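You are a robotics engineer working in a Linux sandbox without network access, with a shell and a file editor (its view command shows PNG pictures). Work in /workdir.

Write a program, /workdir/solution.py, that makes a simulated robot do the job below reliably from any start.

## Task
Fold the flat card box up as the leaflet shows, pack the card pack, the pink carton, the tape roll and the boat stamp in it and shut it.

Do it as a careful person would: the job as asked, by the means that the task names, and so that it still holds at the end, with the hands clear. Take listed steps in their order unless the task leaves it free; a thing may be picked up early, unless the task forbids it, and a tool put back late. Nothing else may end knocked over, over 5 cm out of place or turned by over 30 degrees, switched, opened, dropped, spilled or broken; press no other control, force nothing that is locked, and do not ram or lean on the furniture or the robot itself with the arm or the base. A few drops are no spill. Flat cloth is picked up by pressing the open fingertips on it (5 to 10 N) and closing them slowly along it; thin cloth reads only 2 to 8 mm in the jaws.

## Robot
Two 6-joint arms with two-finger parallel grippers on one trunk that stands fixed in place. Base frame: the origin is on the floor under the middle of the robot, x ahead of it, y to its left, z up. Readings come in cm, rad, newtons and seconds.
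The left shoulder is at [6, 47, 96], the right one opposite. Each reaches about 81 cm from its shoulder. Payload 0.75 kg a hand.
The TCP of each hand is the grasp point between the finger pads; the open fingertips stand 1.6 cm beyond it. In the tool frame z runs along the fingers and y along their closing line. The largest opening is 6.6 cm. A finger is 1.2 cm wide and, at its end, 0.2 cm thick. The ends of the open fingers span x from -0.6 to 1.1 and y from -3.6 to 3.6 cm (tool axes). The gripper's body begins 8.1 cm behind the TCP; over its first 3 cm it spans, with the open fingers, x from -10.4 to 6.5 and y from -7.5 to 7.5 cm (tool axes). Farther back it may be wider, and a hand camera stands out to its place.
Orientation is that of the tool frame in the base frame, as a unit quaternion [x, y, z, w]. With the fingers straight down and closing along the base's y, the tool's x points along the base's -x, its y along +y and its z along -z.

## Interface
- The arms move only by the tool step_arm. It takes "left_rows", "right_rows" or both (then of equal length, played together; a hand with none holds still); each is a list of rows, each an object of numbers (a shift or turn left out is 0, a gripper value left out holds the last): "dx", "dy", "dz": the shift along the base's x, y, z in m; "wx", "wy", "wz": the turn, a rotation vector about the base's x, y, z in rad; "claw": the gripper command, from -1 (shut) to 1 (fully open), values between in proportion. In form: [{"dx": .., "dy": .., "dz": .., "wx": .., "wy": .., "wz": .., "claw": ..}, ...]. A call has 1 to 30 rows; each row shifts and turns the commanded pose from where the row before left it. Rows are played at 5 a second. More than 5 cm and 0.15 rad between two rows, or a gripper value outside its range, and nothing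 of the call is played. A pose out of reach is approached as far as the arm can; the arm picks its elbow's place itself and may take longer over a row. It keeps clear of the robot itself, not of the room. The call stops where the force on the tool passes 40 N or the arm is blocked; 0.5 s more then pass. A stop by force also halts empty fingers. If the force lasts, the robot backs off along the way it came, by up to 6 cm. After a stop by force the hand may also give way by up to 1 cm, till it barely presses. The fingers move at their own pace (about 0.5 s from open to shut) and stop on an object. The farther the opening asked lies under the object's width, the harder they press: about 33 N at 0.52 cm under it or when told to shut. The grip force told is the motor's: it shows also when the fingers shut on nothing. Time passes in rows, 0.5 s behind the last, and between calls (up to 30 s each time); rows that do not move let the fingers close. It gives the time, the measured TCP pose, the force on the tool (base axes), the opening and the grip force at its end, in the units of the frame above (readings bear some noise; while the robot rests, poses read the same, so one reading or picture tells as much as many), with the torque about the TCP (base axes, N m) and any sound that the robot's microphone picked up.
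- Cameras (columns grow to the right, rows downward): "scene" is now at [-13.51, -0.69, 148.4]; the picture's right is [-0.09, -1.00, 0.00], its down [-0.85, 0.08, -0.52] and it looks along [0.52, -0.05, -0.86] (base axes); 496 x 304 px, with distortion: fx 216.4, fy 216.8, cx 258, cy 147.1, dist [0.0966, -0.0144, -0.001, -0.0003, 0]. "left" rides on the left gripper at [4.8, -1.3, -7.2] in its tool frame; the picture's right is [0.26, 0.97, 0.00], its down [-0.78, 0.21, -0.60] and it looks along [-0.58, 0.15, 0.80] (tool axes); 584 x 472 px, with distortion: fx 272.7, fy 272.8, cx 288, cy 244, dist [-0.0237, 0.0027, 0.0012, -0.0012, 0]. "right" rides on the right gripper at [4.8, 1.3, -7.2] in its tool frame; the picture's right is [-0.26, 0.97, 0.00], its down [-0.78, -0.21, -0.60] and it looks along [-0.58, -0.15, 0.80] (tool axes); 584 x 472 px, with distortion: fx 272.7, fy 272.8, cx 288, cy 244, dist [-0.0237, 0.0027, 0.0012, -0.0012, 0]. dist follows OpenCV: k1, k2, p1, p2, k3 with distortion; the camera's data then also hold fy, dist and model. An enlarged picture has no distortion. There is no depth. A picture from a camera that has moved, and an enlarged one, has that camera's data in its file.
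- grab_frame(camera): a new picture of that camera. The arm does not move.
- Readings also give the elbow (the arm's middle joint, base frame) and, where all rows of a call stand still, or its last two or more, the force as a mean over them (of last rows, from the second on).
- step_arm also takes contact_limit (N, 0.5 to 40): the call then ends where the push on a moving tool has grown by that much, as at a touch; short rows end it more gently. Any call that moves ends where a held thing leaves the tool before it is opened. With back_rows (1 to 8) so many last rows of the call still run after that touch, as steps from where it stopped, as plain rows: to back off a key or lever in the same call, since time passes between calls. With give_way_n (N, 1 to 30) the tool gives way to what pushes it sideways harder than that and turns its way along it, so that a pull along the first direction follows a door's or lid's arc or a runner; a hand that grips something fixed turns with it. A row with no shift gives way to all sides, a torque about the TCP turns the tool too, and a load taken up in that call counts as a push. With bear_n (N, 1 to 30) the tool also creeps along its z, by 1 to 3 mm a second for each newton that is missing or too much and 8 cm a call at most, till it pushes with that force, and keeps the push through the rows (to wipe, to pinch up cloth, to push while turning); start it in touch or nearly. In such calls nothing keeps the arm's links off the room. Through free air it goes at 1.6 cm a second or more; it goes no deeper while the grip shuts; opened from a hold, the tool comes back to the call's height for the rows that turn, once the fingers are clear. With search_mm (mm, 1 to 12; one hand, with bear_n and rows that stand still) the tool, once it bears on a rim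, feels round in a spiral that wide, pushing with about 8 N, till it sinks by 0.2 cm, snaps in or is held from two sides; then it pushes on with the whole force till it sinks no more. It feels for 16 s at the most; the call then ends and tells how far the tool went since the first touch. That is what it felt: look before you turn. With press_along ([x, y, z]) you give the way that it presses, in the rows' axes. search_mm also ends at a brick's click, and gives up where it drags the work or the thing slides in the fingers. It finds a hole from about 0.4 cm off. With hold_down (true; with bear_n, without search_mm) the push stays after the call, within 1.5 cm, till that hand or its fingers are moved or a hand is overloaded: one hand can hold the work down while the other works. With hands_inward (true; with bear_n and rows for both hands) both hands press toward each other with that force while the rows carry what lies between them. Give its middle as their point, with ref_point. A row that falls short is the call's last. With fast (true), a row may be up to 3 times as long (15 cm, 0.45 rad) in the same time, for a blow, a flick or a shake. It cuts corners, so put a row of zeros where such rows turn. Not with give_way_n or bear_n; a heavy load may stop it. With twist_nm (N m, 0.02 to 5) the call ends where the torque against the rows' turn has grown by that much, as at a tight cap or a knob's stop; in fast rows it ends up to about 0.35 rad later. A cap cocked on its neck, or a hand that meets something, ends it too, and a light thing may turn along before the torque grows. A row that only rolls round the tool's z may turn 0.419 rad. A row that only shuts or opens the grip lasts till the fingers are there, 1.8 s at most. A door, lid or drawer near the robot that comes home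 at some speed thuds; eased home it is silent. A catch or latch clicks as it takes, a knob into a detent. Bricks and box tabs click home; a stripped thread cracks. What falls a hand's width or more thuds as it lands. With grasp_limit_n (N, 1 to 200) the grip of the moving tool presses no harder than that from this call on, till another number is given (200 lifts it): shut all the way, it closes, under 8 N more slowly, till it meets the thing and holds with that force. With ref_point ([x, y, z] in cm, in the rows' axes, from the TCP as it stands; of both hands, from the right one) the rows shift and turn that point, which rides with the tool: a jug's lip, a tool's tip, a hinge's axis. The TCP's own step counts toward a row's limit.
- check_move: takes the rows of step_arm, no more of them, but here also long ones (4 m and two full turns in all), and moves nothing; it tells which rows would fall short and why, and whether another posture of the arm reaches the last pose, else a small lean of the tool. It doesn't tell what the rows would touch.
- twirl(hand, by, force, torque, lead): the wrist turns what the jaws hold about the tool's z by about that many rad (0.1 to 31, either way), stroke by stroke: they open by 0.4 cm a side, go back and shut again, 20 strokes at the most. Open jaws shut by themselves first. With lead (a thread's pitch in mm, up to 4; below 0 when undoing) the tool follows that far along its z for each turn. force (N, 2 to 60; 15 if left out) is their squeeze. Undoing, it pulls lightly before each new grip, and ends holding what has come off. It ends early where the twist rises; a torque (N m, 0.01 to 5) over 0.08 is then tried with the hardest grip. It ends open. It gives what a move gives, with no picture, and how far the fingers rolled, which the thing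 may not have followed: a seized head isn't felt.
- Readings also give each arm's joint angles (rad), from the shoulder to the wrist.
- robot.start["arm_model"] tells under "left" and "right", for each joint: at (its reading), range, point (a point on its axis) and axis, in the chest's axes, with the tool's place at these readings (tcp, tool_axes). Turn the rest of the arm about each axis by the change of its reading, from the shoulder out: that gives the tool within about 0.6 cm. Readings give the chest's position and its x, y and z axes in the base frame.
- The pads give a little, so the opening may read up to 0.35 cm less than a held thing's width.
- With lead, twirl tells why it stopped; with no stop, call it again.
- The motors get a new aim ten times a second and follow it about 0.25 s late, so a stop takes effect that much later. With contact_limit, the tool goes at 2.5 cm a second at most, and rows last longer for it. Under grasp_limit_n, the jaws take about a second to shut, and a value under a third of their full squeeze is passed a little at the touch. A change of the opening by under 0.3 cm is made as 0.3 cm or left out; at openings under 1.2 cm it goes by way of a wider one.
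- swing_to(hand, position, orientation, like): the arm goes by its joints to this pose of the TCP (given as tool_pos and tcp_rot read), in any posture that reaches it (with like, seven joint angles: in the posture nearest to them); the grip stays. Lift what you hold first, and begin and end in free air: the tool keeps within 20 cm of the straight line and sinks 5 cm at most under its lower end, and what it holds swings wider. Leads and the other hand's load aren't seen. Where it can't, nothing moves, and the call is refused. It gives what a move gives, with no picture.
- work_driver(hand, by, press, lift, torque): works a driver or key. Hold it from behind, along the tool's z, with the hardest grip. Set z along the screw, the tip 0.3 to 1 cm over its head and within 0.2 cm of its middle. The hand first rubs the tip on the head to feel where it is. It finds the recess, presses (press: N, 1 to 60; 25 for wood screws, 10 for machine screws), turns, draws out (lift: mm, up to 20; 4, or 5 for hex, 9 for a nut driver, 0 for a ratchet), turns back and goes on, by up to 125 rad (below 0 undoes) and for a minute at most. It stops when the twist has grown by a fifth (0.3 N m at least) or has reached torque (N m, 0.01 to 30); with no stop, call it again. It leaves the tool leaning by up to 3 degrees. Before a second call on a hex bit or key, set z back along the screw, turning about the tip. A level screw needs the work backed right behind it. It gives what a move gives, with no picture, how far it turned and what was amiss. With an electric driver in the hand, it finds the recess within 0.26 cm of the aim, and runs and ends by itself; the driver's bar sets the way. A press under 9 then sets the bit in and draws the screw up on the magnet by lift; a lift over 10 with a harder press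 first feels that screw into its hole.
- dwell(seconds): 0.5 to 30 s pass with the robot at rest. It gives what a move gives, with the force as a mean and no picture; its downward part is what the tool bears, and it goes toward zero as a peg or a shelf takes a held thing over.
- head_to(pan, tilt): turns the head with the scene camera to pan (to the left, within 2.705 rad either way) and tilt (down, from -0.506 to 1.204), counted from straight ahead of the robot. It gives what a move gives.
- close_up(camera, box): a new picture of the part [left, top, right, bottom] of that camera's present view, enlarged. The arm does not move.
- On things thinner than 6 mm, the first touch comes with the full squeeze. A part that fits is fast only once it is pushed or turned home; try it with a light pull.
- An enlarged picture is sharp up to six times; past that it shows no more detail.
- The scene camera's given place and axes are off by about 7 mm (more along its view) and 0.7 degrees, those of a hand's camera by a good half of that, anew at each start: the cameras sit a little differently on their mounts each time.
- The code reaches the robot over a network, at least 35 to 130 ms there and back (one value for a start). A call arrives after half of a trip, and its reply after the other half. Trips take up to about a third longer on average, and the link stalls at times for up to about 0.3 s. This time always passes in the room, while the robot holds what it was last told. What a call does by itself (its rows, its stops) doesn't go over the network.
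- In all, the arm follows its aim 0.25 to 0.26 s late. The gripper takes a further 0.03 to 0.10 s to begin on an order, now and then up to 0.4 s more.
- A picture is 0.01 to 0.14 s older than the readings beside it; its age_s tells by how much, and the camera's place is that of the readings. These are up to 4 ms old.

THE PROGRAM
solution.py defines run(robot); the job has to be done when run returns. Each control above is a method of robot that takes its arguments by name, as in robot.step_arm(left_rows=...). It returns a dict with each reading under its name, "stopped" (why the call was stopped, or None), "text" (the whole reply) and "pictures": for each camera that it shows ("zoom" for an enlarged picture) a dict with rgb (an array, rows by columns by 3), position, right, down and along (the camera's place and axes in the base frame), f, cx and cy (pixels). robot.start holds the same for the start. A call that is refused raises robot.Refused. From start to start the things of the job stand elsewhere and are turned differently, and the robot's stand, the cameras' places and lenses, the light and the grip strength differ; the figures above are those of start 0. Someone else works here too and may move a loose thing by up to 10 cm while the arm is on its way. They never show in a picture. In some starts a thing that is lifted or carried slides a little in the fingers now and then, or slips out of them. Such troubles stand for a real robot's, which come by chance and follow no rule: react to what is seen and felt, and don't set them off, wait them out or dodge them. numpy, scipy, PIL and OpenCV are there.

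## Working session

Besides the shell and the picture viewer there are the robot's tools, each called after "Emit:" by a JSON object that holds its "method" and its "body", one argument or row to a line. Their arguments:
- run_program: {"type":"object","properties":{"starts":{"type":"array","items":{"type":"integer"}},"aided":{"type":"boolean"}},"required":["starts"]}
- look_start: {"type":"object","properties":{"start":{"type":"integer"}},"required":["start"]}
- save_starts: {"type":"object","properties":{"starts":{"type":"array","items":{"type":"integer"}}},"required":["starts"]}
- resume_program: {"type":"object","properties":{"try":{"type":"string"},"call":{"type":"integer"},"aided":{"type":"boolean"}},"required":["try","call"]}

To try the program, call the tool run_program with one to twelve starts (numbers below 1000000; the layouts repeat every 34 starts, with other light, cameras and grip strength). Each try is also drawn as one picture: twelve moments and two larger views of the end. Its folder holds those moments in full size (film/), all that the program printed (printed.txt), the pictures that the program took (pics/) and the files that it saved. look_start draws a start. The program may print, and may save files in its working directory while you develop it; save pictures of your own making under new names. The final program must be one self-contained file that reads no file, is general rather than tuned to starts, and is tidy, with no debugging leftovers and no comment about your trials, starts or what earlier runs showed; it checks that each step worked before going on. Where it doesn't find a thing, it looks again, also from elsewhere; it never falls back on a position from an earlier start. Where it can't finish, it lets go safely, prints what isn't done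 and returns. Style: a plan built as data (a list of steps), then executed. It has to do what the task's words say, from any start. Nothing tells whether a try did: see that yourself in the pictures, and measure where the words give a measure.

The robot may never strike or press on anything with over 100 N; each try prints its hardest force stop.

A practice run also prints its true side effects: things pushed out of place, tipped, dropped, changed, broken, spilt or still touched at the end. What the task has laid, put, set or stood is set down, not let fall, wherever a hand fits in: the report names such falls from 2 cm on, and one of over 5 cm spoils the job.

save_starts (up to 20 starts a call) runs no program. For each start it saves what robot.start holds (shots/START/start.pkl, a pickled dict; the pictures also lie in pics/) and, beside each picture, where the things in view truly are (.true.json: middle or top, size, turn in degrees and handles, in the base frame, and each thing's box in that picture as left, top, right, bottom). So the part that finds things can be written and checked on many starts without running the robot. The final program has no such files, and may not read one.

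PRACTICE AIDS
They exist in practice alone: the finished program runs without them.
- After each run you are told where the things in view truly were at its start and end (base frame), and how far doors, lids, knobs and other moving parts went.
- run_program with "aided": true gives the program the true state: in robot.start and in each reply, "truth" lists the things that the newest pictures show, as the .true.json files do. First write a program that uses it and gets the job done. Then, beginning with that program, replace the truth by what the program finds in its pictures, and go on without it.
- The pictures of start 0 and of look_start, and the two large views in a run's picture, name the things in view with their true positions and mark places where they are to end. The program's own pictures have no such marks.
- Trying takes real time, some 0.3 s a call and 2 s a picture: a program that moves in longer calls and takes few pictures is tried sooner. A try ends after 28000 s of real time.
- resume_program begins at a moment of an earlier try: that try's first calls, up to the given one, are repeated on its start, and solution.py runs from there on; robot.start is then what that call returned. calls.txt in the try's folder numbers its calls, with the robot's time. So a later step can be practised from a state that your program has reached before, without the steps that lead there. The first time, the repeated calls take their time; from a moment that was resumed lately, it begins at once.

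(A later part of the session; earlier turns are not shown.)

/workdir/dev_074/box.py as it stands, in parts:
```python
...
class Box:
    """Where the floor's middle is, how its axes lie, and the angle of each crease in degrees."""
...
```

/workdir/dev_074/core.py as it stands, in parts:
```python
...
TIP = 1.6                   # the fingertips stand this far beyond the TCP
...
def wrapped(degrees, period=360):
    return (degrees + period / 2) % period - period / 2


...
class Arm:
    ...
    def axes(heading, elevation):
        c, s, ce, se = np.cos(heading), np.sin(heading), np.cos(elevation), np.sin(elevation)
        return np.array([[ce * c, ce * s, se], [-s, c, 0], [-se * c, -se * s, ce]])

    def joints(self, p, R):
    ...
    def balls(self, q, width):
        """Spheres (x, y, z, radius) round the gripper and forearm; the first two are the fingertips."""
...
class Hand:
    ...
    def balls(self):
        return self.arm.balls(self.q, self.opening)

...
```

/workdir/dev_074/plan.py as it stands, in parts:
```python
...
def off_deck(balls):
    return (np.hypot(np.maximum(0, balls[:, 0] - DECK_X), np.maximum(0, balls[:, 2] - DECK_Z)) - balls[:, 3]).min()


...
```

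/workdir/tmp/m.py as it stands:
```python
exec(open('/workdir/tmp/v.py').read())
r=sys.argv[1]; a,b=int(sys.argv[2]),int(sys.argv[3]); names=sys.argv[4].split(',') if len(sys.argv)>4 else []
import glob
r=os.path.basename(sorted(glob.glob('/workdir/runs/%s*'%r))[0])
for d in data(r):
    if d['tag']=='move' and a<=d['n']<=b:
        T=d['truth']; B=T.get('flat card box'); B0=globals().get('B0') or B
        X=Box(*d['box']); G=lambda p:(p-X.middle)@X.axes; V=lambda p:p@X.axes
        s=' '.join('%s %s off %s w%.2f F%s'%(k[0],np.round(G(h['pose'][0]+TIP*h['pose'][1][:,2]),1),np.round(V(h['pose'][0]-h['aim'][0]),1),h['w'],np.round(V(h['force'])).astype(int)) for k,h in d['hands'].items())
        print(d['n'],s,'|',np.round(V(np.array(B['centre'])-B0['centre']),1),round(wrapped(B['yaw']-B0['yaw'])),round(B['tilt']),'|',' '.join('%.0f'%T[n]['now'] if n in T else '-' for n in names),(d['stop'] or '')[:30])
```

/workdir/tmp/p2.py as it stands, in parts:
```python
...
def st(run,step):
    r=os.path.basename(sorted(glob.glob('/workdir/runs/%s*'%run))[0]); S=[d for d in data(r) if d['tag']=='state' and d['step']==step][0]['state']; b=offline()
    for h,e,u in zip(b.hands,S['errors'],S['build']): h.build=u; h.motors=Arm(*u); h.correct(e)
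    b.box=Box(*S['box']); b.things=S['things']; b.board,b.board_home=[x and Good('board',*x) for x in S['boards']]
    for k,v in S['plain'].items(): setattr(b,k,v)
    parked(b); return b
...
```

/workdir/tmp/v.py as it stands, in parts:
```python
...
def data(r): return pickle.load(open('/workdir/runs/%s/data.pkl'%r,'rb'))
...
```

```bash
cd /workdir; N="front wall,wall top,inner wall,right front ear,left front ear,right side,left side"; cat > tmp/m2.py <<'E'
exec(open('/workdir/tmp/v.py').read())
# compact: only rows where the named angles change by >=thr
r=sys.argv[1]; a,b=int(sys.argv[2]),int(sys.argv[3]); thr=float(sys.argv[4]) if len(sys.argv)>4 else 3
names=(sys.argv[5] if len(sys.argv)>5 else "front wall,wall top,inner wall,right front ear,left front ear,right side,left side").split(',')
last=None; ls=None
for d in data(r):
    if d['tag']=='move' and a<=d['n']<=b:
        T=d['truth']; X=Box(*d['box']); G=lambda p:(p-X.middle)@X.axes; V=lambda p:p@X.axes
        A=np.array([T[n]['now'] for n in names]); B=T['flat card box']; B0=globals().get('B0') or B; sh=V(np.array(B['centre'])-B0['centre'])
        if last is None or np.abs(A-last).max()>=thr or d['stop'] or ls!=list(d['hands']):
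            last=A; ls=list(d['hands'])
            s=' '.join('%s %s w%.1f F%s'%(k[0],','.join('%.1f'%x for x in G(h['pose'][0]+TIP*h['pose'][1][:,2])-sh),h['w'],','.join('%d'%x for x in V(h['force']))) for k,h in d['hands'].items())
            print(d['n'],s,'| %.1f %d %d |'%(sh[1],wrapped(B['yaw']-B0['yaw']),B['tilt']),' '.join('%.0f'%x for x in A),(d['stop'] or '')[32:50])
E
python3 tmp/m2.py 074_start11 700 880 4; echo; python3 tmp/m2.py 074_start12 550 592 4
```

```text
700 r 0.4,-10.3,13.6 w0.0 F-1,-5,1 | 0.0 0 0 | 54 32 10 91 91 82 80 
701 l -25.8,22.8,21.2 w0.0 F6,-1,0 | 0.0 0 0 | 54 32 10 91 91 82 80 
709 r 0.1,-10.3,8.7 w0.0 F-3,-6,1 | 0.0 0 0 | 54 32 10 91 91 82 80 
714 r 0.0,-7.9,6.5 w0.0 F-2,-6,2 | -0.0 0 0 | 68 33 11 91 91 82 80 
715 r 0.3,-7.0,6.2 w2.3 F-2,-7,1 | -0.0 0 0 | 83 39 13 91 91 82 80 
716 r 0.4,-6.4,5.9 w4.0 F-3,-9,2 | -0.0 0 0 | 91 46 16 96 98 82 80 
719 r 0.4,-6.7,5.2 w5.6 F-1,-7,8 | -0.0 0 0 | 92 50 32 102 100 82 81 
720 r 0.3,-6.7,5.0 w5.6 F-1,-7,9 | -0.0 0 0 | 92 55 33 100 100 82 82 
722 r 0.4,-6.2,4.4 w5.2 F-1,-11,11 | -0.0 0 0 | 91 53 46 99 99 84 84 
724 r 0.4,-6.0,4.1 w5.3 F-2,-8,9 | -0.0 0 0 | 91 54 52 98 98 84 84 
725 r 0.4,-5.7,3.7 w4.0 F-2,-8,7 | 0.0 0 0 | 90 55 60 94 95 84 85 
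728 r 0.2,-5.2,3.0 w4.0 F0,-2,5 | 0.0 0 0 | 91 54 68 95 94 85 85 
729 r 0.1,-5.2,2.2 w3.7 F0,-3,6 | 0.0 0 0 | 89 54 79 92 92 85 85 
730 r -0.1,-5.7,1.0 w3.4 F0,1,4 | 0.0 0 0 | 88 52 95 89 89 86 85 
733 r 0.4,-5.6,0.3 w3.1 F1,4,0 | 0.0 0 0 | 88 45 99 89 89 85 85 he held thing left
734 r 0.3,-5.6,0.3 w3.1 F-1,-5,2 | 0.0 0 0 | 88 40 103 89 89 85 85 
736 r 0.1,-5.6,0.2 w2.6 F4,12,-6 | -0.2 0 0 | 89 35 114 89 89 85 85 
738 r 0.2,-5.4,0.7 w3.3 F-2,-8,3 | -0.7 -1 0 | 87 33 101 89 89 85 85 
740 r 0.2,-5.5,0.2 w2.8 F4,20,-11 | -0.6 0 0 | 89 23 119 89 89 85 85 
742 l -5.0,0.2,4.9 w0.0 F0,0,-6 | -0.9 0 1 | 89 23 120 89 89 86 86 
743 r 0.5,-6.0,1.7 w6.6 F1,7,-4 | -0.7 0 0 | 55 25 69 87 87 82 80 
748 l -23.0,25.0,20.7 w6.6 F-5,0,-2 | -0.4 0 0 | 55 25 69 87 87 82 80 
753 r 1.7,-7.6,12.5 w6.6 F-2,-6,0 | -0.4 0 0 | 55 25 69 87 87 82 80 
754 l -25.8,23.5,20.9 w0.0 F5,-2,0 | -0.4 0 0 | 55 25 69 87 87 82 80 
762 r 0.9,-7.9,9.0 w6.6 F0,1,3 | -0.3 0 0 | 55 25 69 87 87 82 80 
769 r -0.0,-4.6,3.8 w6.6 F-1,-9,0 | -0.3 0 0 | 69 25 69 87 87 82 80 
770 r 0.0,-3.6,4.1 w6.6 F-3,-11,2 | -0.3 0 0 | 88 25 69 89 89 82 80 
773 r 0.2,-4.9,3.7 w4.0 F-2,-9,3 | 0.1 3 0 | 87 35 80 89 95 82 84 
775 r 0.1,-5.0,3.4 w4.0 F0,-3,4 | 0.1 3 0 | 87 35 86 89 93 82 85 
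776 r -0.0,-4.9,2.7 w3.7 F0,0,8 | 0.1 3 0 | 88 34 94 89 90 83 83 
778 r -0.5,-5.3,1.4 w3.5 F2,9,6 | 0.1 3 0 | 88 39 104 89 89 84 84 
779 r -0.3,-5.2,0.3 w2.9 F0,2,1 | -0.0 2 0 | 89 41 106 89 89 85 85 he held thing left
781 r -0.4,-5.5,0.3 w2.2 F4,15,-6 | -0.3 1 0 | 89 44 114 90 90 86 86 
782 r -0.4,-6.2,0.3 w0.8 F2,12,-8 | -0.3 1 0 | 91 57 122 90 90 87 87 
784 l -4.4,0.4,5.3 w0.0 F0,0,-5 | -0.5 1 0 | 91 60 120 90 90 88 88 
791 r -0.5,-6.3,0.0 w1.3 F1,11,0 | -0.7 1 2 | 90 63 116 90 90 88 88 
793 r -0.4,-6.1,0.2 w2.2 F-2,-8,6 | -0.9 -1 0 | 89 66 104 90 90 88 88 
794 r -0.3,-6.1,0.0 w0.8 F3,7,0 | -0.8 1 1 | 90 71 110 90 90 88 88 
795 l -6.7,-5.7,10.2 w1.2 F1,0,-5 | -0.8 1 1 | 90 71 110 90 90 88 88 
800 r -0.4,-6.2,0.1 w1.2 F0,0,0 | -0.8 1 2 | 90 71 108 90 90 88 88 
803 r -0.4,-6.1,0.0 w0.8 F2,3,3 | -0.9 1 1 | 90 76 104 90 90 88 88 
804 l -7.0,-6.0,10.5 w1.2 F1,-1,-4 | -0.8 0 1 | 90 76 104 90 90 88 88 
805 r -0.4,-5.5,0.2 w6.6 F1,8,-3 | -1.4 0 0 | 55 42 70 88 87 82 81 
813 l -6.9,-5.6,11.2 w4.2 F0,0,-5 | -1.4 1 0 | 55 42 70 88 87 82 81 
820 r 5.6,-27.5,21.5 w6.6 F5,3,1 | -1.4 1 0 | 55 42 70 88 87 82 81 
825 l -28.8,14.9,21.7 w3.0 F-4,2,0 | -1.4 1 0 | 55 42 70 88 87 82 81 
842 r -0.2,-8.0,12.7 w6.6 F-1,-7,0 | 0.5 -7 0 | 55 42 70 88 87 82 81 
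843 l -9.0,8.5,11.4 w0.0 F-6,0,1 | 0.5 -7 0 | 55 42 70 88 87 82 81 
852 r -0.3,-8.6,9.0 w6.6 F0,0,2 | 0.4 -7 0 | 55 42 69 88 87 82 81 
858 r -1.5,-5.9,3.6 w6.6 F-1,-10,2 | 0.4 -7 0 | 61 41 68 88 90 82 80 
859 r -1.5,-5.3,3.8 w6.6 F-1,-9,2 | 0.4 -7 0 | 70 40 66 88 96 82 80 
860 r -1.5,-4.4,4.0 w6.6 F-1,-12,2 | 0.4 -7 0 | 88 36 62 88 105 82 80 
861 r -1.5,-4.4,4.2 w6.6 F2,4,-7 | 0.4 -7 0 | 88 36 61 88 92 82 80 
863 r -1.5,-5.5,3.9 w3.9 F-2,-10,5 | 1.0 -4 0 | 90 33 77 88 96 82 82 
864 r -1.4,-5.9,3.6 w3.9 F-2,-8,6 | 1.1 -4 0 | 88 30 87 88 92 82 82 
866 r -1.6,-6.0,2.6 w3.9 F0,0,8 | 1.1 -4 0 | 88 34 98 88 89 83 83 
867 r -2.0,-6.0,1.2 w3.6 F1,7,4 | 0.6 -6 0 | 88 36 102 88 89 84 84 
869 r -2.0,-6.1,0.9 w3.6 F-4,-5,1 | 0.4 -6 0 | 88 41 101 88 89 85 84 
871 r -1.7,-6.0,0.2 w2.7 F0,17,-8 | 0.4 -6 0 | 89 38 109 88 89 85 85 
873 r -1.5,-5.9,0.7 w3.3 F-6,-10,0 | -0.1 -6 0 | 87 33 102 88 89 85 85 
875 r -1.4,-6.0,0.2 w2.8 F-2,18,-12 | -0.1 -6 0 | 90 22 120 88 89 85 85 
877 l -7.8,-0.2,4.6 w0.0 F0,0,-5 | -0.6 -7 2 | 89 24 120 88 90 85 85 
878 r 0.2,-6.8,1.1 w6.6 F0,3,-4 | -0.3 -7 3 | 55 34 71 88 88 82 80 

550 r -0.0,-12.5,6.7 w0.0 F1,1,-4 | 0.0 0 0 | 53 34 1 92 93 79 79 
552 r 0.1,-8.4,6.4 w0.0 F-2,-7,2 | -0.0 0 0 | 66 36 1 92 93 79 79 
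553 r 0.2,-7.8,6.3 w0.4 F-3,-7,1 | -0.0 0 0 | 73 36 2 92 93 79 79 
554 r 0.3,-7.0,6.2 w2.3 F-2,-8,2 | -0.0 0 0 | 85 43 2 92 93 79 79 
555 r 0.3,-6.7,5.9 w4.0 F-3,-11,5 | -0.0 0 0 | 92 46 9 101 101 79 79 
556 r 0.3,-6.8,5.4 w5.4 F-1,-10,8 | 0.1 0 0 | 92 42 38 100 100 80 80 
557 r 0.3,-5.9,4.8 w5.1 F-2,-10,12 | 0.1 0 0 | 92 42 51 99 99 81 81 
559 r 0.3,-5.8,4.3 w5.1 F0,-9,13 | 0.1 0 0 | 92 41 60 98 98 82 82 
560 r -0.2,-5.6,3.1 w4.0 F0,-7,4 | 0.1 0 0 | 86 65 60 89 89 86 86 
561 r -0.2,-5.5,3.6 w4.0 F-1,-7,3 | 0.1 0 0 | 85 64 54 89 89 85 85 
563 r -0.2,-5.1,2.5 w3.7 F1,0,5 | 0.1 0 0 | 91 67 62 94 94 86 86 
564 r -0.3,-5.3,1.2 w3.5 F1,2,3 | 0.1 0 0 | 87 74 68 89 89 87 87 
567 r -0.0,-5.7,0.6 w3.1 F-1,0,3 | 0.1 0 0 | 88 74 77 89 89 88 88 
568 r 0.0,-6.0,0.3 w1.9 F3,14,-4 | 0.1 0 0 | 88 76 91 90 90 88 88 
569 r 0.1,-6.5,0.3 w0.8 F3,18,-4 | 0.1 0 0 | 90 70 110 90 90 88 88 
571 l -4.5,0.5,5.6 w0.0 F-1,0,-5 | -0.2 0 0 | 90 70 110 90 90 88 88 
576 r -0.1,-6.5,0.1 w1.3 F1,8,-1 | -0.5 -1 1 | 90 72 107 90 90 88 88 
580 l -6.8,-7.2,10.7 w1.2 F0,0,-5 | -0.3 -1 1 | 90 70 110 90 90 88 88 
585 r 0.1,-6.3,0.3 w1.3 F0,-1,3 | -0.3 -2 0 | 89 71 104 90 90 88 88 
586 r 0.1,-6.6,0.2 w0.8 F-1,-11,6 | -0.1 -1 1 | 90 72 108 90 90 88 88 
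587 r 0.1,-6.4,0.1 w2.2 F4,11,-2 | -0.1 -1 0 | 89 81 98 90 90 89 89 
588 l -6.4,-6.5,10.9 w1.2 F0,0,-4 | -0.1 -1 0 | 89 81 98 90 90 89 89 
589 r 0.1,-6.5,0.4 w2.5 F2,10,-4 | -0.1 -1 0 | 89 81 98 90 90 89 89 
```

```bash
cd /workdir; cat > tmp/e1.py <<'E'
exec(open('/workdir/tmp/v.py').read())
for r in sys.argv[1:]:
    D=data(r); N={d['step']:d['n'] for d in D if d['tag']=='state'}
    for step,ear,side in ((4,'right front ear','right side'),(6,'left front ear','left side')):
        out=[]; last=None
        for d in D:
            if d['tag']=='move' and N[step]<d['n']<=N[step+1] and len(d['hands'])==1:
                T=d['truth']; h=list(d['hands'].values())[0]; a=(round(T[ear]['now']),round(T[side]['now']))
                if a!=last and (a[0]>95 or out): out.append('%d/%d(%.1f)'%(*a,h['w']))
                last=a
        print(r[4:],ear[0],' '.join(out[-9:]))
E
python3 tmp/e1.py 074_start{1,2,4,7,8,11,12,13,14,15}
```

```text
start1 r 106/87(5.5) 116/87(6.0) 128/87(6.0) 138/83(6.0) 172/90(0.7) 93/82(2.0) 91/82(2.0)
start1 l 126/82(6.1) 135/80(6.1) 135/79(6.1) 135/78(6.1) 145/77(6.1) 145/76(6.1) 172/89(0.8) 101/78(2.0) 94/78(2.0)
start2 r 106/83(5.5) 104/83(5.5) 113/83(6.1) 122/82(6.1) 134/81(6.1) 172/90(0.6) 93/82(2.0) 91/82(2.0)
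start2 l 112/80(5.7) 108/79(5.7) 112/79(6.0) 117/79(6.0) 128/77(6.0) 136/72(6.0) 172/82(0.7) 105/77(2.1) 93/77(2.1)
start4 r 104/89(5.5) 113/86(6.0) 126/86(6.0) 137/84(6.0) 172/90(0.7) 95/82(2.0) 91/82(2.0)
start4 l 103/79(5.8) 112/78(6.1) 113/78(6.1) 127/78(6.1) 138/77(6.1) 138/75(6.1) 172/92(0.7) 93/80(2.0) 91/80(2.0)
start7 r 100/86(5.4) 114/86(6.0) 126/86(6.0) 136/85(6.0) 172/90(0.7) 94/82(2.0) 91/82(2.0)
start7 l 108/79(5.3) 114/79(6.0) 125/78(6.0) 137/74(6.0) 172/83(0.7) 94/80(2.0) 91/80(2.0)
start8 r 99/85(5.4) 111/85(6.0) 123/85(6.0) 134/84(6.0) 172/91(0.6) 95/84(2.0) 90/84(2.0) 90/81(0.0)
start8 l 104/82(5.6) 118/82(5.9) 128/81(5.9) 139/80(5.9) 172/89(0.7) 109/78(2.0) 92/78(2.0)
start11 r 104/85(5.4) 114/84(6.0) 126/84(6.0) 136/82(6.0) 172/90(0.7) 92/82(2.0) 91/82(2.0)
start11 l 104/82(5.7) 120/84(6.0) 130/85(6.0) 141/83(6.0) 172/82(0.7) 96/79(2.0) 91/79(2.0)
start12 r 105/85(5.6) 115/84(6.0) 127/84(6.0) 137/81(6.0) 172/88(0.6) 96/81(2.0) 92/81(2.0)
start12 l 106/81(5.6) 116/81(6.0) 125/81(6.0) 141/79(6.0) 172/89(0.7) 104/79(2.0) 93/79(2.0)
start13 r 99/87(5.5) 112/86(6.1) 126/85(6.1) 134/84(6.1) 172/90(0.6) 94/82(2.0) 91/82(2.0)
start13 l 104/80(5.5) 115/80(6.0) 128/80(6.0) 140/79(6.0) 172/91(0.7) 130/82(2.0) 91/80(2.0) 91/79(0.0)
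start14 r 103/84(5.6) 115/84(5.9) 127/83(5.9) 136/81(5.9) 172/89(0.6) 96/82(2.0) 93/82(2.0) 93/80(0.0)
start14 l 102/82(5.7) 116/82(6.0) 123/79(6.0) 139/78(6.0) 172/88(0.7) 104/77(2.0) 95/77(2.0)
start15 r 102/86(5.4) 113/85(6.0) 123/85(6.0) 136/83(6.0) 172/91(0.6) 95/84(2.0) 91/84(2.0) 91/82(0.0)
start15 l 107/77(5.8) 116/77(6.1) 125/77(6.1) 138/76(6.1) 172/82(0.7) 104/78(2.0) 92/78(2.0)
```

```bash
cd /workdir; cat dev/looks.py; python3 tmp/m.py 074_start2 564 572 "front wall,wall top,inner wall" | cut -c1-190
```

```text
# ---------------------------------------------------------------- looking

HEAD_POSES = [(0.12, 0.97), (0.5, 0.9), (-0.3, 0.9), (0.12, 0.7)]
SEEN = 0.5                  # a fit of the box counts from this agreement on


def scene(bot, points=None, margin=0.0):
    """The scene camera's view with the arms left out; enlarged, if points are given, to these and a margin (cm)."""
    if points is None:
        picture = bot.call("grab_frame", camera="scene")["pictures"]["scene"]
    else:
        pixels, size = bot.wide.project(points), np.array(bot.wide.clear.shape[::-1])
        margin *= bot.wide.f / np.linalg.norm(points.mean(0) - bot.wide.position)
        corners = np.clip(pixels.min(0) - margin, 0, size - 30), np.clip(pixels.max(0) + margin, 30, size)
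        picture = bot.call("close_up", camera="scene", box=[int(c) for c in np.concatenate(corners)])["pictures"]["zoom"]
    view = View(picture)
    view.position, view.axes = view.position + bot.scene_shift, bot.scene_turn @ view.axes
    for hand in bot.hands:
        view.hide_spheres(hand.balls)
    if points is None:
        bot.wide = view
    return view


def hide_box(view, box):
    for name in PANELS:
        R, t = box.place(name)
        view.hide(PANELS[name][3] @ R.T + t, int(1.2 * view.f / np.linalg.norm(box.middle - view.position)) + 1)
    return view


def note_room(bot):
    """Note the table's edge and all that is not the box."""
    view = hide_box(scene(bot), bot.box)
    if not bot.board_home:
        bot.inward, bot.edge = table_edge(view)
    bot.things = clutter(view, bot.inward, bot.edge)


def find_blank(bot):
    for pan, tilt in HEAD_POSES:
        bot.call("head_to", pan=pan, tilt=tilt)
        bot.scene_shift, bot.scene_turn = np.zeros(3), np.eye(3)
        box = search_box(scene(bot), Box(WORK + UP * CARD / 2, np.eye(3)), 30, range(0, 360, 4))
        view = scene(bot, box.dots(), 5)
        box = refine([view], box, (), (12, 8, 5, 3, 3))
        log('   blank', box.middle, box.yaw, agreement([view], box))  # dbg
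        if agreement([view], box) > 0.45:
            return box
    raise Trouble("the flat box is nowhere to be seen")


def survey(bot):
    """Find the blank, and learn from pictures of it how the arms and the cameras truly stand."""
    park(bot)
    first = bot.box = find_blank(bot)
    note_room(bot)
    shots = []
    for hand in bot.hands:
        for pose in viewpoints(hand, first, 8):
            with suppress(Trouble):
                travel(hand, pose, first)
                shots.append(Shot(hand))
        park(bot)
    view = scene(bot, first.dots(), 5)
    box, agreeing = fit_hands(bot.hands, shots, first)
    keep_data('shots', [(s.hand.side, s.picture, s.reading, s.opening, s.other) for s in shots], first)  # dbg
    if agreeing < 5 or agreement([view], first) < 0.45:
        raise Trouble("the pictures of the flat box don't agree")
    position, axes = view.position, view.axes
    fit_camera(view, box, (30, 20, 12, 6, 4, 3, 3), (0.9, 0.015))
    if agreement([view], box) < SEEN:
        raise Trouble("the scene camera doesn't bear the hands' cameras out")
    bot.box, bot.scene_shift, bot.scene_turn = box, view.position - position, view.axes @ axes.T
    note_room(bot)
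    bot.board_home = find_board(bot)


def views_of(bot, boxes, margin):
    return [scene(bot, np.vstack([box.dots() for box in boxes]), margin)] + [Shot(hand).view() for hand in bot.hands]


def look(bot, guesses, loose):
    """Find the box anew. The first guess is what is expected; the loose creases may have changed."""
    if bot.locked:
        guesses, loose = [guess.folded(ROLLED) for guess in guesses], [name for name in loose if name not in ROLLED]
    if not attempt(bot, park):
        park(bot)
    starts = guesses
    for margin in (3, 8, 12):
        views = views_of(bot, starts, margin)
        box = fit_box(views, starts, loose)
        note_look(bot, views, starts, loose, box)  # dbg
        if agreement(views, box) > SEEN and min(np.linalg.norm(box.middle - start.middle) for start in starts) < margin:
            bot.box = box
            return
        wide = scene(bot)
        starts = [search_box(wide, guess, 18, range(-90, 91, 4)) for guess in guesses + [guesses[0].folded(box.angles)]]
    raise Trouble("the box is not to be made out")


def confirm(bot):
    """With the hands on their way: is the box still where it was seen?"""
    views = views_of(bot, [bot.box], 3)
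    log('   confirm %.2f' % agreement(views, bot.box))  # dbg
    if agreement(views, bot.box) < 0.42:
        raise Trouble("the box has moved")


def find_board(bot):
    view = hide_box(scene(bot), bot.box)
    if bot.board:
        score, board = search_board(view, bot.board.foot, 22, bot.board.yaw + np.arange(-44, 45, 2))
    else:
        score, board = search_board(view, WORK + (15, -10, 0), 30, np.arange(0, 180, 2))
    log('   board %.2f' % score, board.foot, board.yaw)  # dbg
    if score < 0.2:
        raise Trouble("the board with the goods is not to be seen")
    bot.board = board
    return board


def find_good(bot, name):
    """Look for a thing on and about the board, then about the box, then from above with the hands' cameras."""
    park(bot)
    board, best = find_board(bot), (-np.inf,)
    for hand, around in [(None, board.foot), (None, bot.box.middle), (bot.right, board.foot), (bot.left, bot.box.middle)]:
        if hand:
            above = np.r_[around[:2], TABLE + 20] + 8 * unit((hand.arm.shoulder - around) * (1, 1, 0))
            travel(hand, (above, natural(hand, above), OPEN), bot.box)
        view = Shot(hand).view() if hand else scene(bot, around[None], 23)
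        best = max(best, search_good(view, name, around, 20, board), key=lambda found: found[0])
        note_good(bot, view, *best)  # dbg
        if best[0] > 0.78:
            return best[1]
    if best[0] < 0.6:
        raise Trouble(f"the {name} is nowhere to be seen")
    return best[1]


def seen_again(hand, good):
    """A thing as it shows now, with the hand above it, near where it is thought to be."""
    views = Shot(hand).view(5), scene(hand.bot, good.foot[None], 8)
    sightings = [sighted(view, good) for view in views]
    for view, (score, seen) in zip(views, sightings): note_good(hand.bot, view, score, seen)  # dbg
    score, seen = max(sightings, key=lambda sighting: sighting[0])
    if score < 0.55 or np.abs(seen.foot - good.foot).max() > 1.3:
        raise Trouble(f"the {good.name} isn't where it should be")
    return seen
564 l [-6.  -3.8  6.3] off [ 0.6  2.5 -1.4] w1.21 F[ 4 -4 -5] | [0. 0. 0.] 0 1 | 90 73 108 
565 l [-6.6 -6.1  7.5] off [-0.   0.3 -0.3] w1.21 F[ 3 -3 -4] | [0. 0. 0.] 0 1 | 90 73 108 
566 l [-6.7 -6.4  7.4] off [-0.2  0.  -0. ] w1.21 F[-3  5  2] | [ 0.  -0.1  0. ] 0 1 | 90 73 108 
567 l [-6.6 -6.4  5.4] off [-0.1 -0.   0. ] w1.21 F[-5  5  3] | [ 0.  -0.1  0. ] 0 1 | 90 73 107 
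568 l [-6.5 -6.7  5.1] off [ 0.  -0.2 -0.4] w1.13 F[ 0 -3 11] | [ 0.  -0.1  0.1] 0 2 | 90 74 106 
569 r [-0.1 -6.9  0.3] off [ 0.  -0.1 -0.1] w1.25 F[0 1 1] | [ 0.  -0.1 -0.1] 0 1 | 89 82 97 stopped in row 2 (left hand): 
570 r [-0.1 -6.8  0.4] off [0. 0. 0.] w4.21 F[0 4 0] | [ 0.  -0.1  0. ] 0 1 | 89 83 96 stopped in row 1 (left hand): 
571 r [-0.  -6.8  0.4] off [0.  0.1 0. ] w4.21 F[0 3 1] | [ 0.  -0.1 -0.1] 0 1 | 89 83 96 stopped in row 1 (left hand): 
572 r [-0.1 -6.8  0.4] off [-0.1  0.1 -1. ] w4.21 F[1 3 0] | [ 0.  -0.1 -0.1] 0 0 | 89 83 96 stopped in row 1 (left hand): 
```

```bash
cd /workdir; cat > tmp/c1.py <<'E'
exec(open('/workdir/tmp/p2.py').read())
for r,n in (('074_start2',568),('074_start14',681),('074_start15',564),('074_start7',588),('074_start12',586),('074_start13',509),('074_start4',690),('074_start1',657),('074_start8',604)):
    b=st(r,8); P={}
    for d in data(r):
        if d['tag']=='move' and d['n']<=n: P.update(d['hands']); X=Box(*d['box'])
    B={};M={}
    for h in b.hands:
        q=h.arm.joints(*P[h.side]['pose']); B[h.side]=h.arm.balls(q,P[h.side]['w']); M[h.side]=h.motors.balls(q,P[h.side]['w'])
    def gap(A):
        G=cdist(A['left'][:,:3],A['right'][:,:3])-A['left'][:,3:]-A['right'][:,3]; return '%.1f %s'%(G.min(),tuple(map(int,np.unravel_index(G.argmin(),G.shape))))
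    R=X.axes.T@P['left']['pose'][1]
    print(r,'hands true',gap(B),'motors',gap(M),'deck %.1f %.1f'%(off_deck(B['left']),off_deck(M['left'])),'z',np.round(R[:,2],2),'x',np.round(R[:,0],2))
E
python3 tmp/c1.py
```

```text
Traceback (most recent call last):
  File "/workdir/tmp/c1.py", line 5, in <module>
    if d['tag']=='move' and d['n']<=n: P.update(d['hands']); X=Box(*d['box'])
                                                               ~~~^^^^^^^^^^^
TypeError: __main__.Box() argument after * must be an iterable, not NoneType
```

```bash
cd /workdir; sed -i "s/if d\['tag'\]=='move' and d\['n'\]<=n:/if d['tag']=='move' and d['box'] and d['n']<=n:/" tmp/c1.py; python3 tmp/c1.py
```

```text
074_start2 hands true 1.8 (5, 15) motors 2.0 (5, 15) deck 1.8 2.5 z [ 0.51 -0.31 -0.8 ] x [-0.35  0.78 -0.52]
074_start14 hands true 1.9 (14, 16) motors 2.0 (5, 15) deck 2.6 2.6 z [ 0.41 -0.26 -0.88] x [-0.42  0.8  -0.43]
074_start15 hands true 1.4 (5, 15) motors 1.3 (12, 16) deck 3.1 2.7 z [ 0.39 -0.24 -0.89] x [-0.41  0.81 -0.41]
074_start7 hands true 1.7 (5, 15) motors 2.0 (5, 15) deck 2.9 3.1 z [ 0.41 -0.27 -0.87] x [-0.41  0.8  -0.44]
074_start12 hands true 1.4 (5, 15) motors 1.5 (5, 15) deck 3.1 3.4 z [ 0.39 -0.24 -0.89] x [-0.42  0.81 -0.4 ]
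074_start13 hands true 2.5 (12, 16) motors 2.2 (5, 15) deck 2.9 3.9 z [ 0.39 -0.24 -0.89] x [-0.42  0.81 -0.41]
074_start4 hands true 4.1 (12, 16) motors 3.2 (12, 16) deck 3.4 3.1 z [ 0.42 -0.25 -0.87] x [-0.4   0.81 -0.43]
074_start1 hands true 3.2 (5, 15) motors 4.0 (12, 16) deck 2.9 2.8 z [ 0.39 -0.23 -0.89] x [-0.42  0.81 -0.4 ]
074_start8 hands true 2.6 (5, 15) motors 1.7 (5, 15) deck 4.9 5.0 z [ 0.36 -0.22 -0.91] x [-0.43  0.82 -0.37]
```

```bash
cd /workdir; sed -n '/^def agreement/,$p' dev/sight.py; cat dev/pack.py tmp/t4.py
```

```text
def agreement(views, box):
    total, count = support(views, box)
    return total.sum() / max(60, count.sum())


def scan(views, box, name, expected):
    """The box with one crease at the angle that suits the pictures best, its next panel turning along or not."""
    child = {"back wall": "lid", "front wall": "wall top", "wall top": "inner wall"}.get(name)
    angles = np.arange(-30 if "ear" in name else 0, 96 if "wall" in name else 125, 3 if name in ("back wall", "lid") else 5)
    options = [box] + [box.folded({name: angle}) for angle in angles]
    if child:
        options += [box.folded({name: angle, child: box.angles[child] + box.angles[name] - angle}) for angle in angles
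                    if -5 < box.angles[child] + box.angles[name] - angle < 110]
    return max(options, key=lambda option: merit(views, option) + 1.5 * (option is box)
               - min(3, abs(option.angles[name] - expected) / 10))


def fit_box(views, guesses, loose):
    """The box as the pictures show it. The first guess is what is expected."""
    starts = guesses + [search_box(views[0], guess, 14, range(-40, 41, 4)) for guess in guesses]
    box = max((refine(views, start, loose, (12, 8, 5, 3, 3)) for start in starts), key=lambda box: merit(views, box))
    for _ in range(3):
        before = box
        for name in loose:
            box = scan(views, box, name, guesses[0].angles[name])
        if box is before:
            break
        box = refine(views, box, loose)
    return box


# ---------------------------------------------------------------- the goods

BOARD = 0.9                 # thickness of the board on which the goods lie
GOODS_BOARD = (17.0, 19.0, BOARD)
# size; place (u, v) in the box; the jaws' line there, from u; the jaws' possible lines on the thing, from its length
GOODS = {"card pack": ((7.0, 5.0, 1.6), (-3.2, 0.0), 90, (90,)),
         "pink carton": ((4.0, 4.0, 1.6), (3.1, 3.2), 0, (0, 90)),
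         "tape roll": ((4.0, 4.0, 1.6), (3.2, -2.5), 0, range(0, 180, 15)),
         "boat stamp": ((3.6, 2.8, 1.7), (-2.2, 4.35), 0, (0,))}


class Good:
    """One of the things to pack: the middle of its underside, and the heading of its length."""

    def __init__(self, name, foot, yaw):
        self.name, self.foot, self.yaw, self.size = name, np.array(foot, float), yaw, GOODS[name][0] if name in GOODS else GOODS_BOARD

    def width(self, line):
        return self.size[line == 90]

    def dots(self):
        """Points of its upper face."""
        length, width, height = self.size
        outline = np.c_[oblong(-length / 2, length / 2, -width / 2, width / 2), np.zeros(4)]
        return self.foot + spread(outline, 1.0) @ about(UP, self.yaw).T + UP * height


def spin_to_place(good, box, line, lean, flip, half_turns):
    return wrapped(box.yaw + GOODS[good.name][2] - good.yaw - line, 180) + 180 * half_turns


def take_stroke(good, box):
    """Take a thing by its sides, carry it low over the wall and set it down at its place."""
    place = box.point("floor", *GOODS[good.name][1], CARD / 2)

    def make(line, lean, flip, half_turns):
        jaws = heading(good.yaw + line)
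        back, slant = cross(jaws, UP), np.sin(np.radians(lean))
        R = leaning(jaws * flip, back * lean)
        hold = UP * (0.35 + 0.8 * abs(slant)) - back * 0.4 * slant
        spin = spin_to_place(good, box, line, lean, flip, half_turns)

        def pose(t, height, width):
            F, foot = about(UP, spin * t), good.foot + (place - good.foot) * t
            return at(np.r_[foot[:2], height] + F @ hold, F @ R, width)
        wide, loose, high = min(OPEN, good.width(line) + 2.2), good.width(line) + 0.7, TABLE + WALL + 1.5
        return [pose(0, high, wide), pose(0, good.foot[2], wide)] + [pose(t, high, good.width(line)) for t in np.linspace(0, 1, 6)] + \
               [pose(1, place[2], loose), pose(1, high, loose)]
    return make


def take_settings(name):
    return [(abs(lean) / 100 + abs(half_turns) / 10, (line, lean, flip, half_turns))
            for line in GOODS[name][3] for lean in (0, 10, -10, 20, -20, 30, -30, 38, -38) for flip in (1, -1) for half_turns in (-1, 0, 1)]


def drag_stroke(hand, good, shift):
    """Both fingertips bear on a thing's top and draw it along, leaning as the reach needs."""
    def make(u, v, width, more, flip):
        top = good.foot + about(UP, good.yaw) @ (u, v, good.size[2])
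        axes = [(point, natural(hand, point, flip, more)) for t in np.linspace(0, 1, 8) for point in [top + shift * t]]
        return [at(point + UP * 0.8 * np.hypot(*R[:2, 2]), R, width) for point, R in axes]
    return make


def drag_settings(good):
    offsets, widths = ((0,), (good.size[1] - 1.8,)) if good.name in GOODS else ((0, 1.5, -1.5, 3.5, -3.5), (6, 2))
    return [(np.hypot(u, v) / 15 + (width < 3) / 8 + abs(more) / 100, (u, v, width, more, flip))
            for u in offsets for v in offsets for width in widths for more in (-4, 3, 10) for flip in (0, 180)]
exec(open('/workdir/tmp/p2.py').read())
b=st(sys.argv[1],0); b.box=b.box.folded({'back wall':3})
for step in PLAN:
    if step.station:
        t=time.time(); box,c=best_stand(b,step); n=station(b,step.station); b.box=box; effort(b,step,box)
        print('%-38s %.1fs'%(step.what,time.time()-t),box.middle[:2],round(box.yaw),'(nominal)' if np.allclose(n.middle,box.middle) and abs(n.yaw-box.yaw)<1 else 'MOVED','%.1f'%leeway(b,box),'%.2f'%c,*CHOSE)
    b.box=b.box.folded(step.shapes[0])
```

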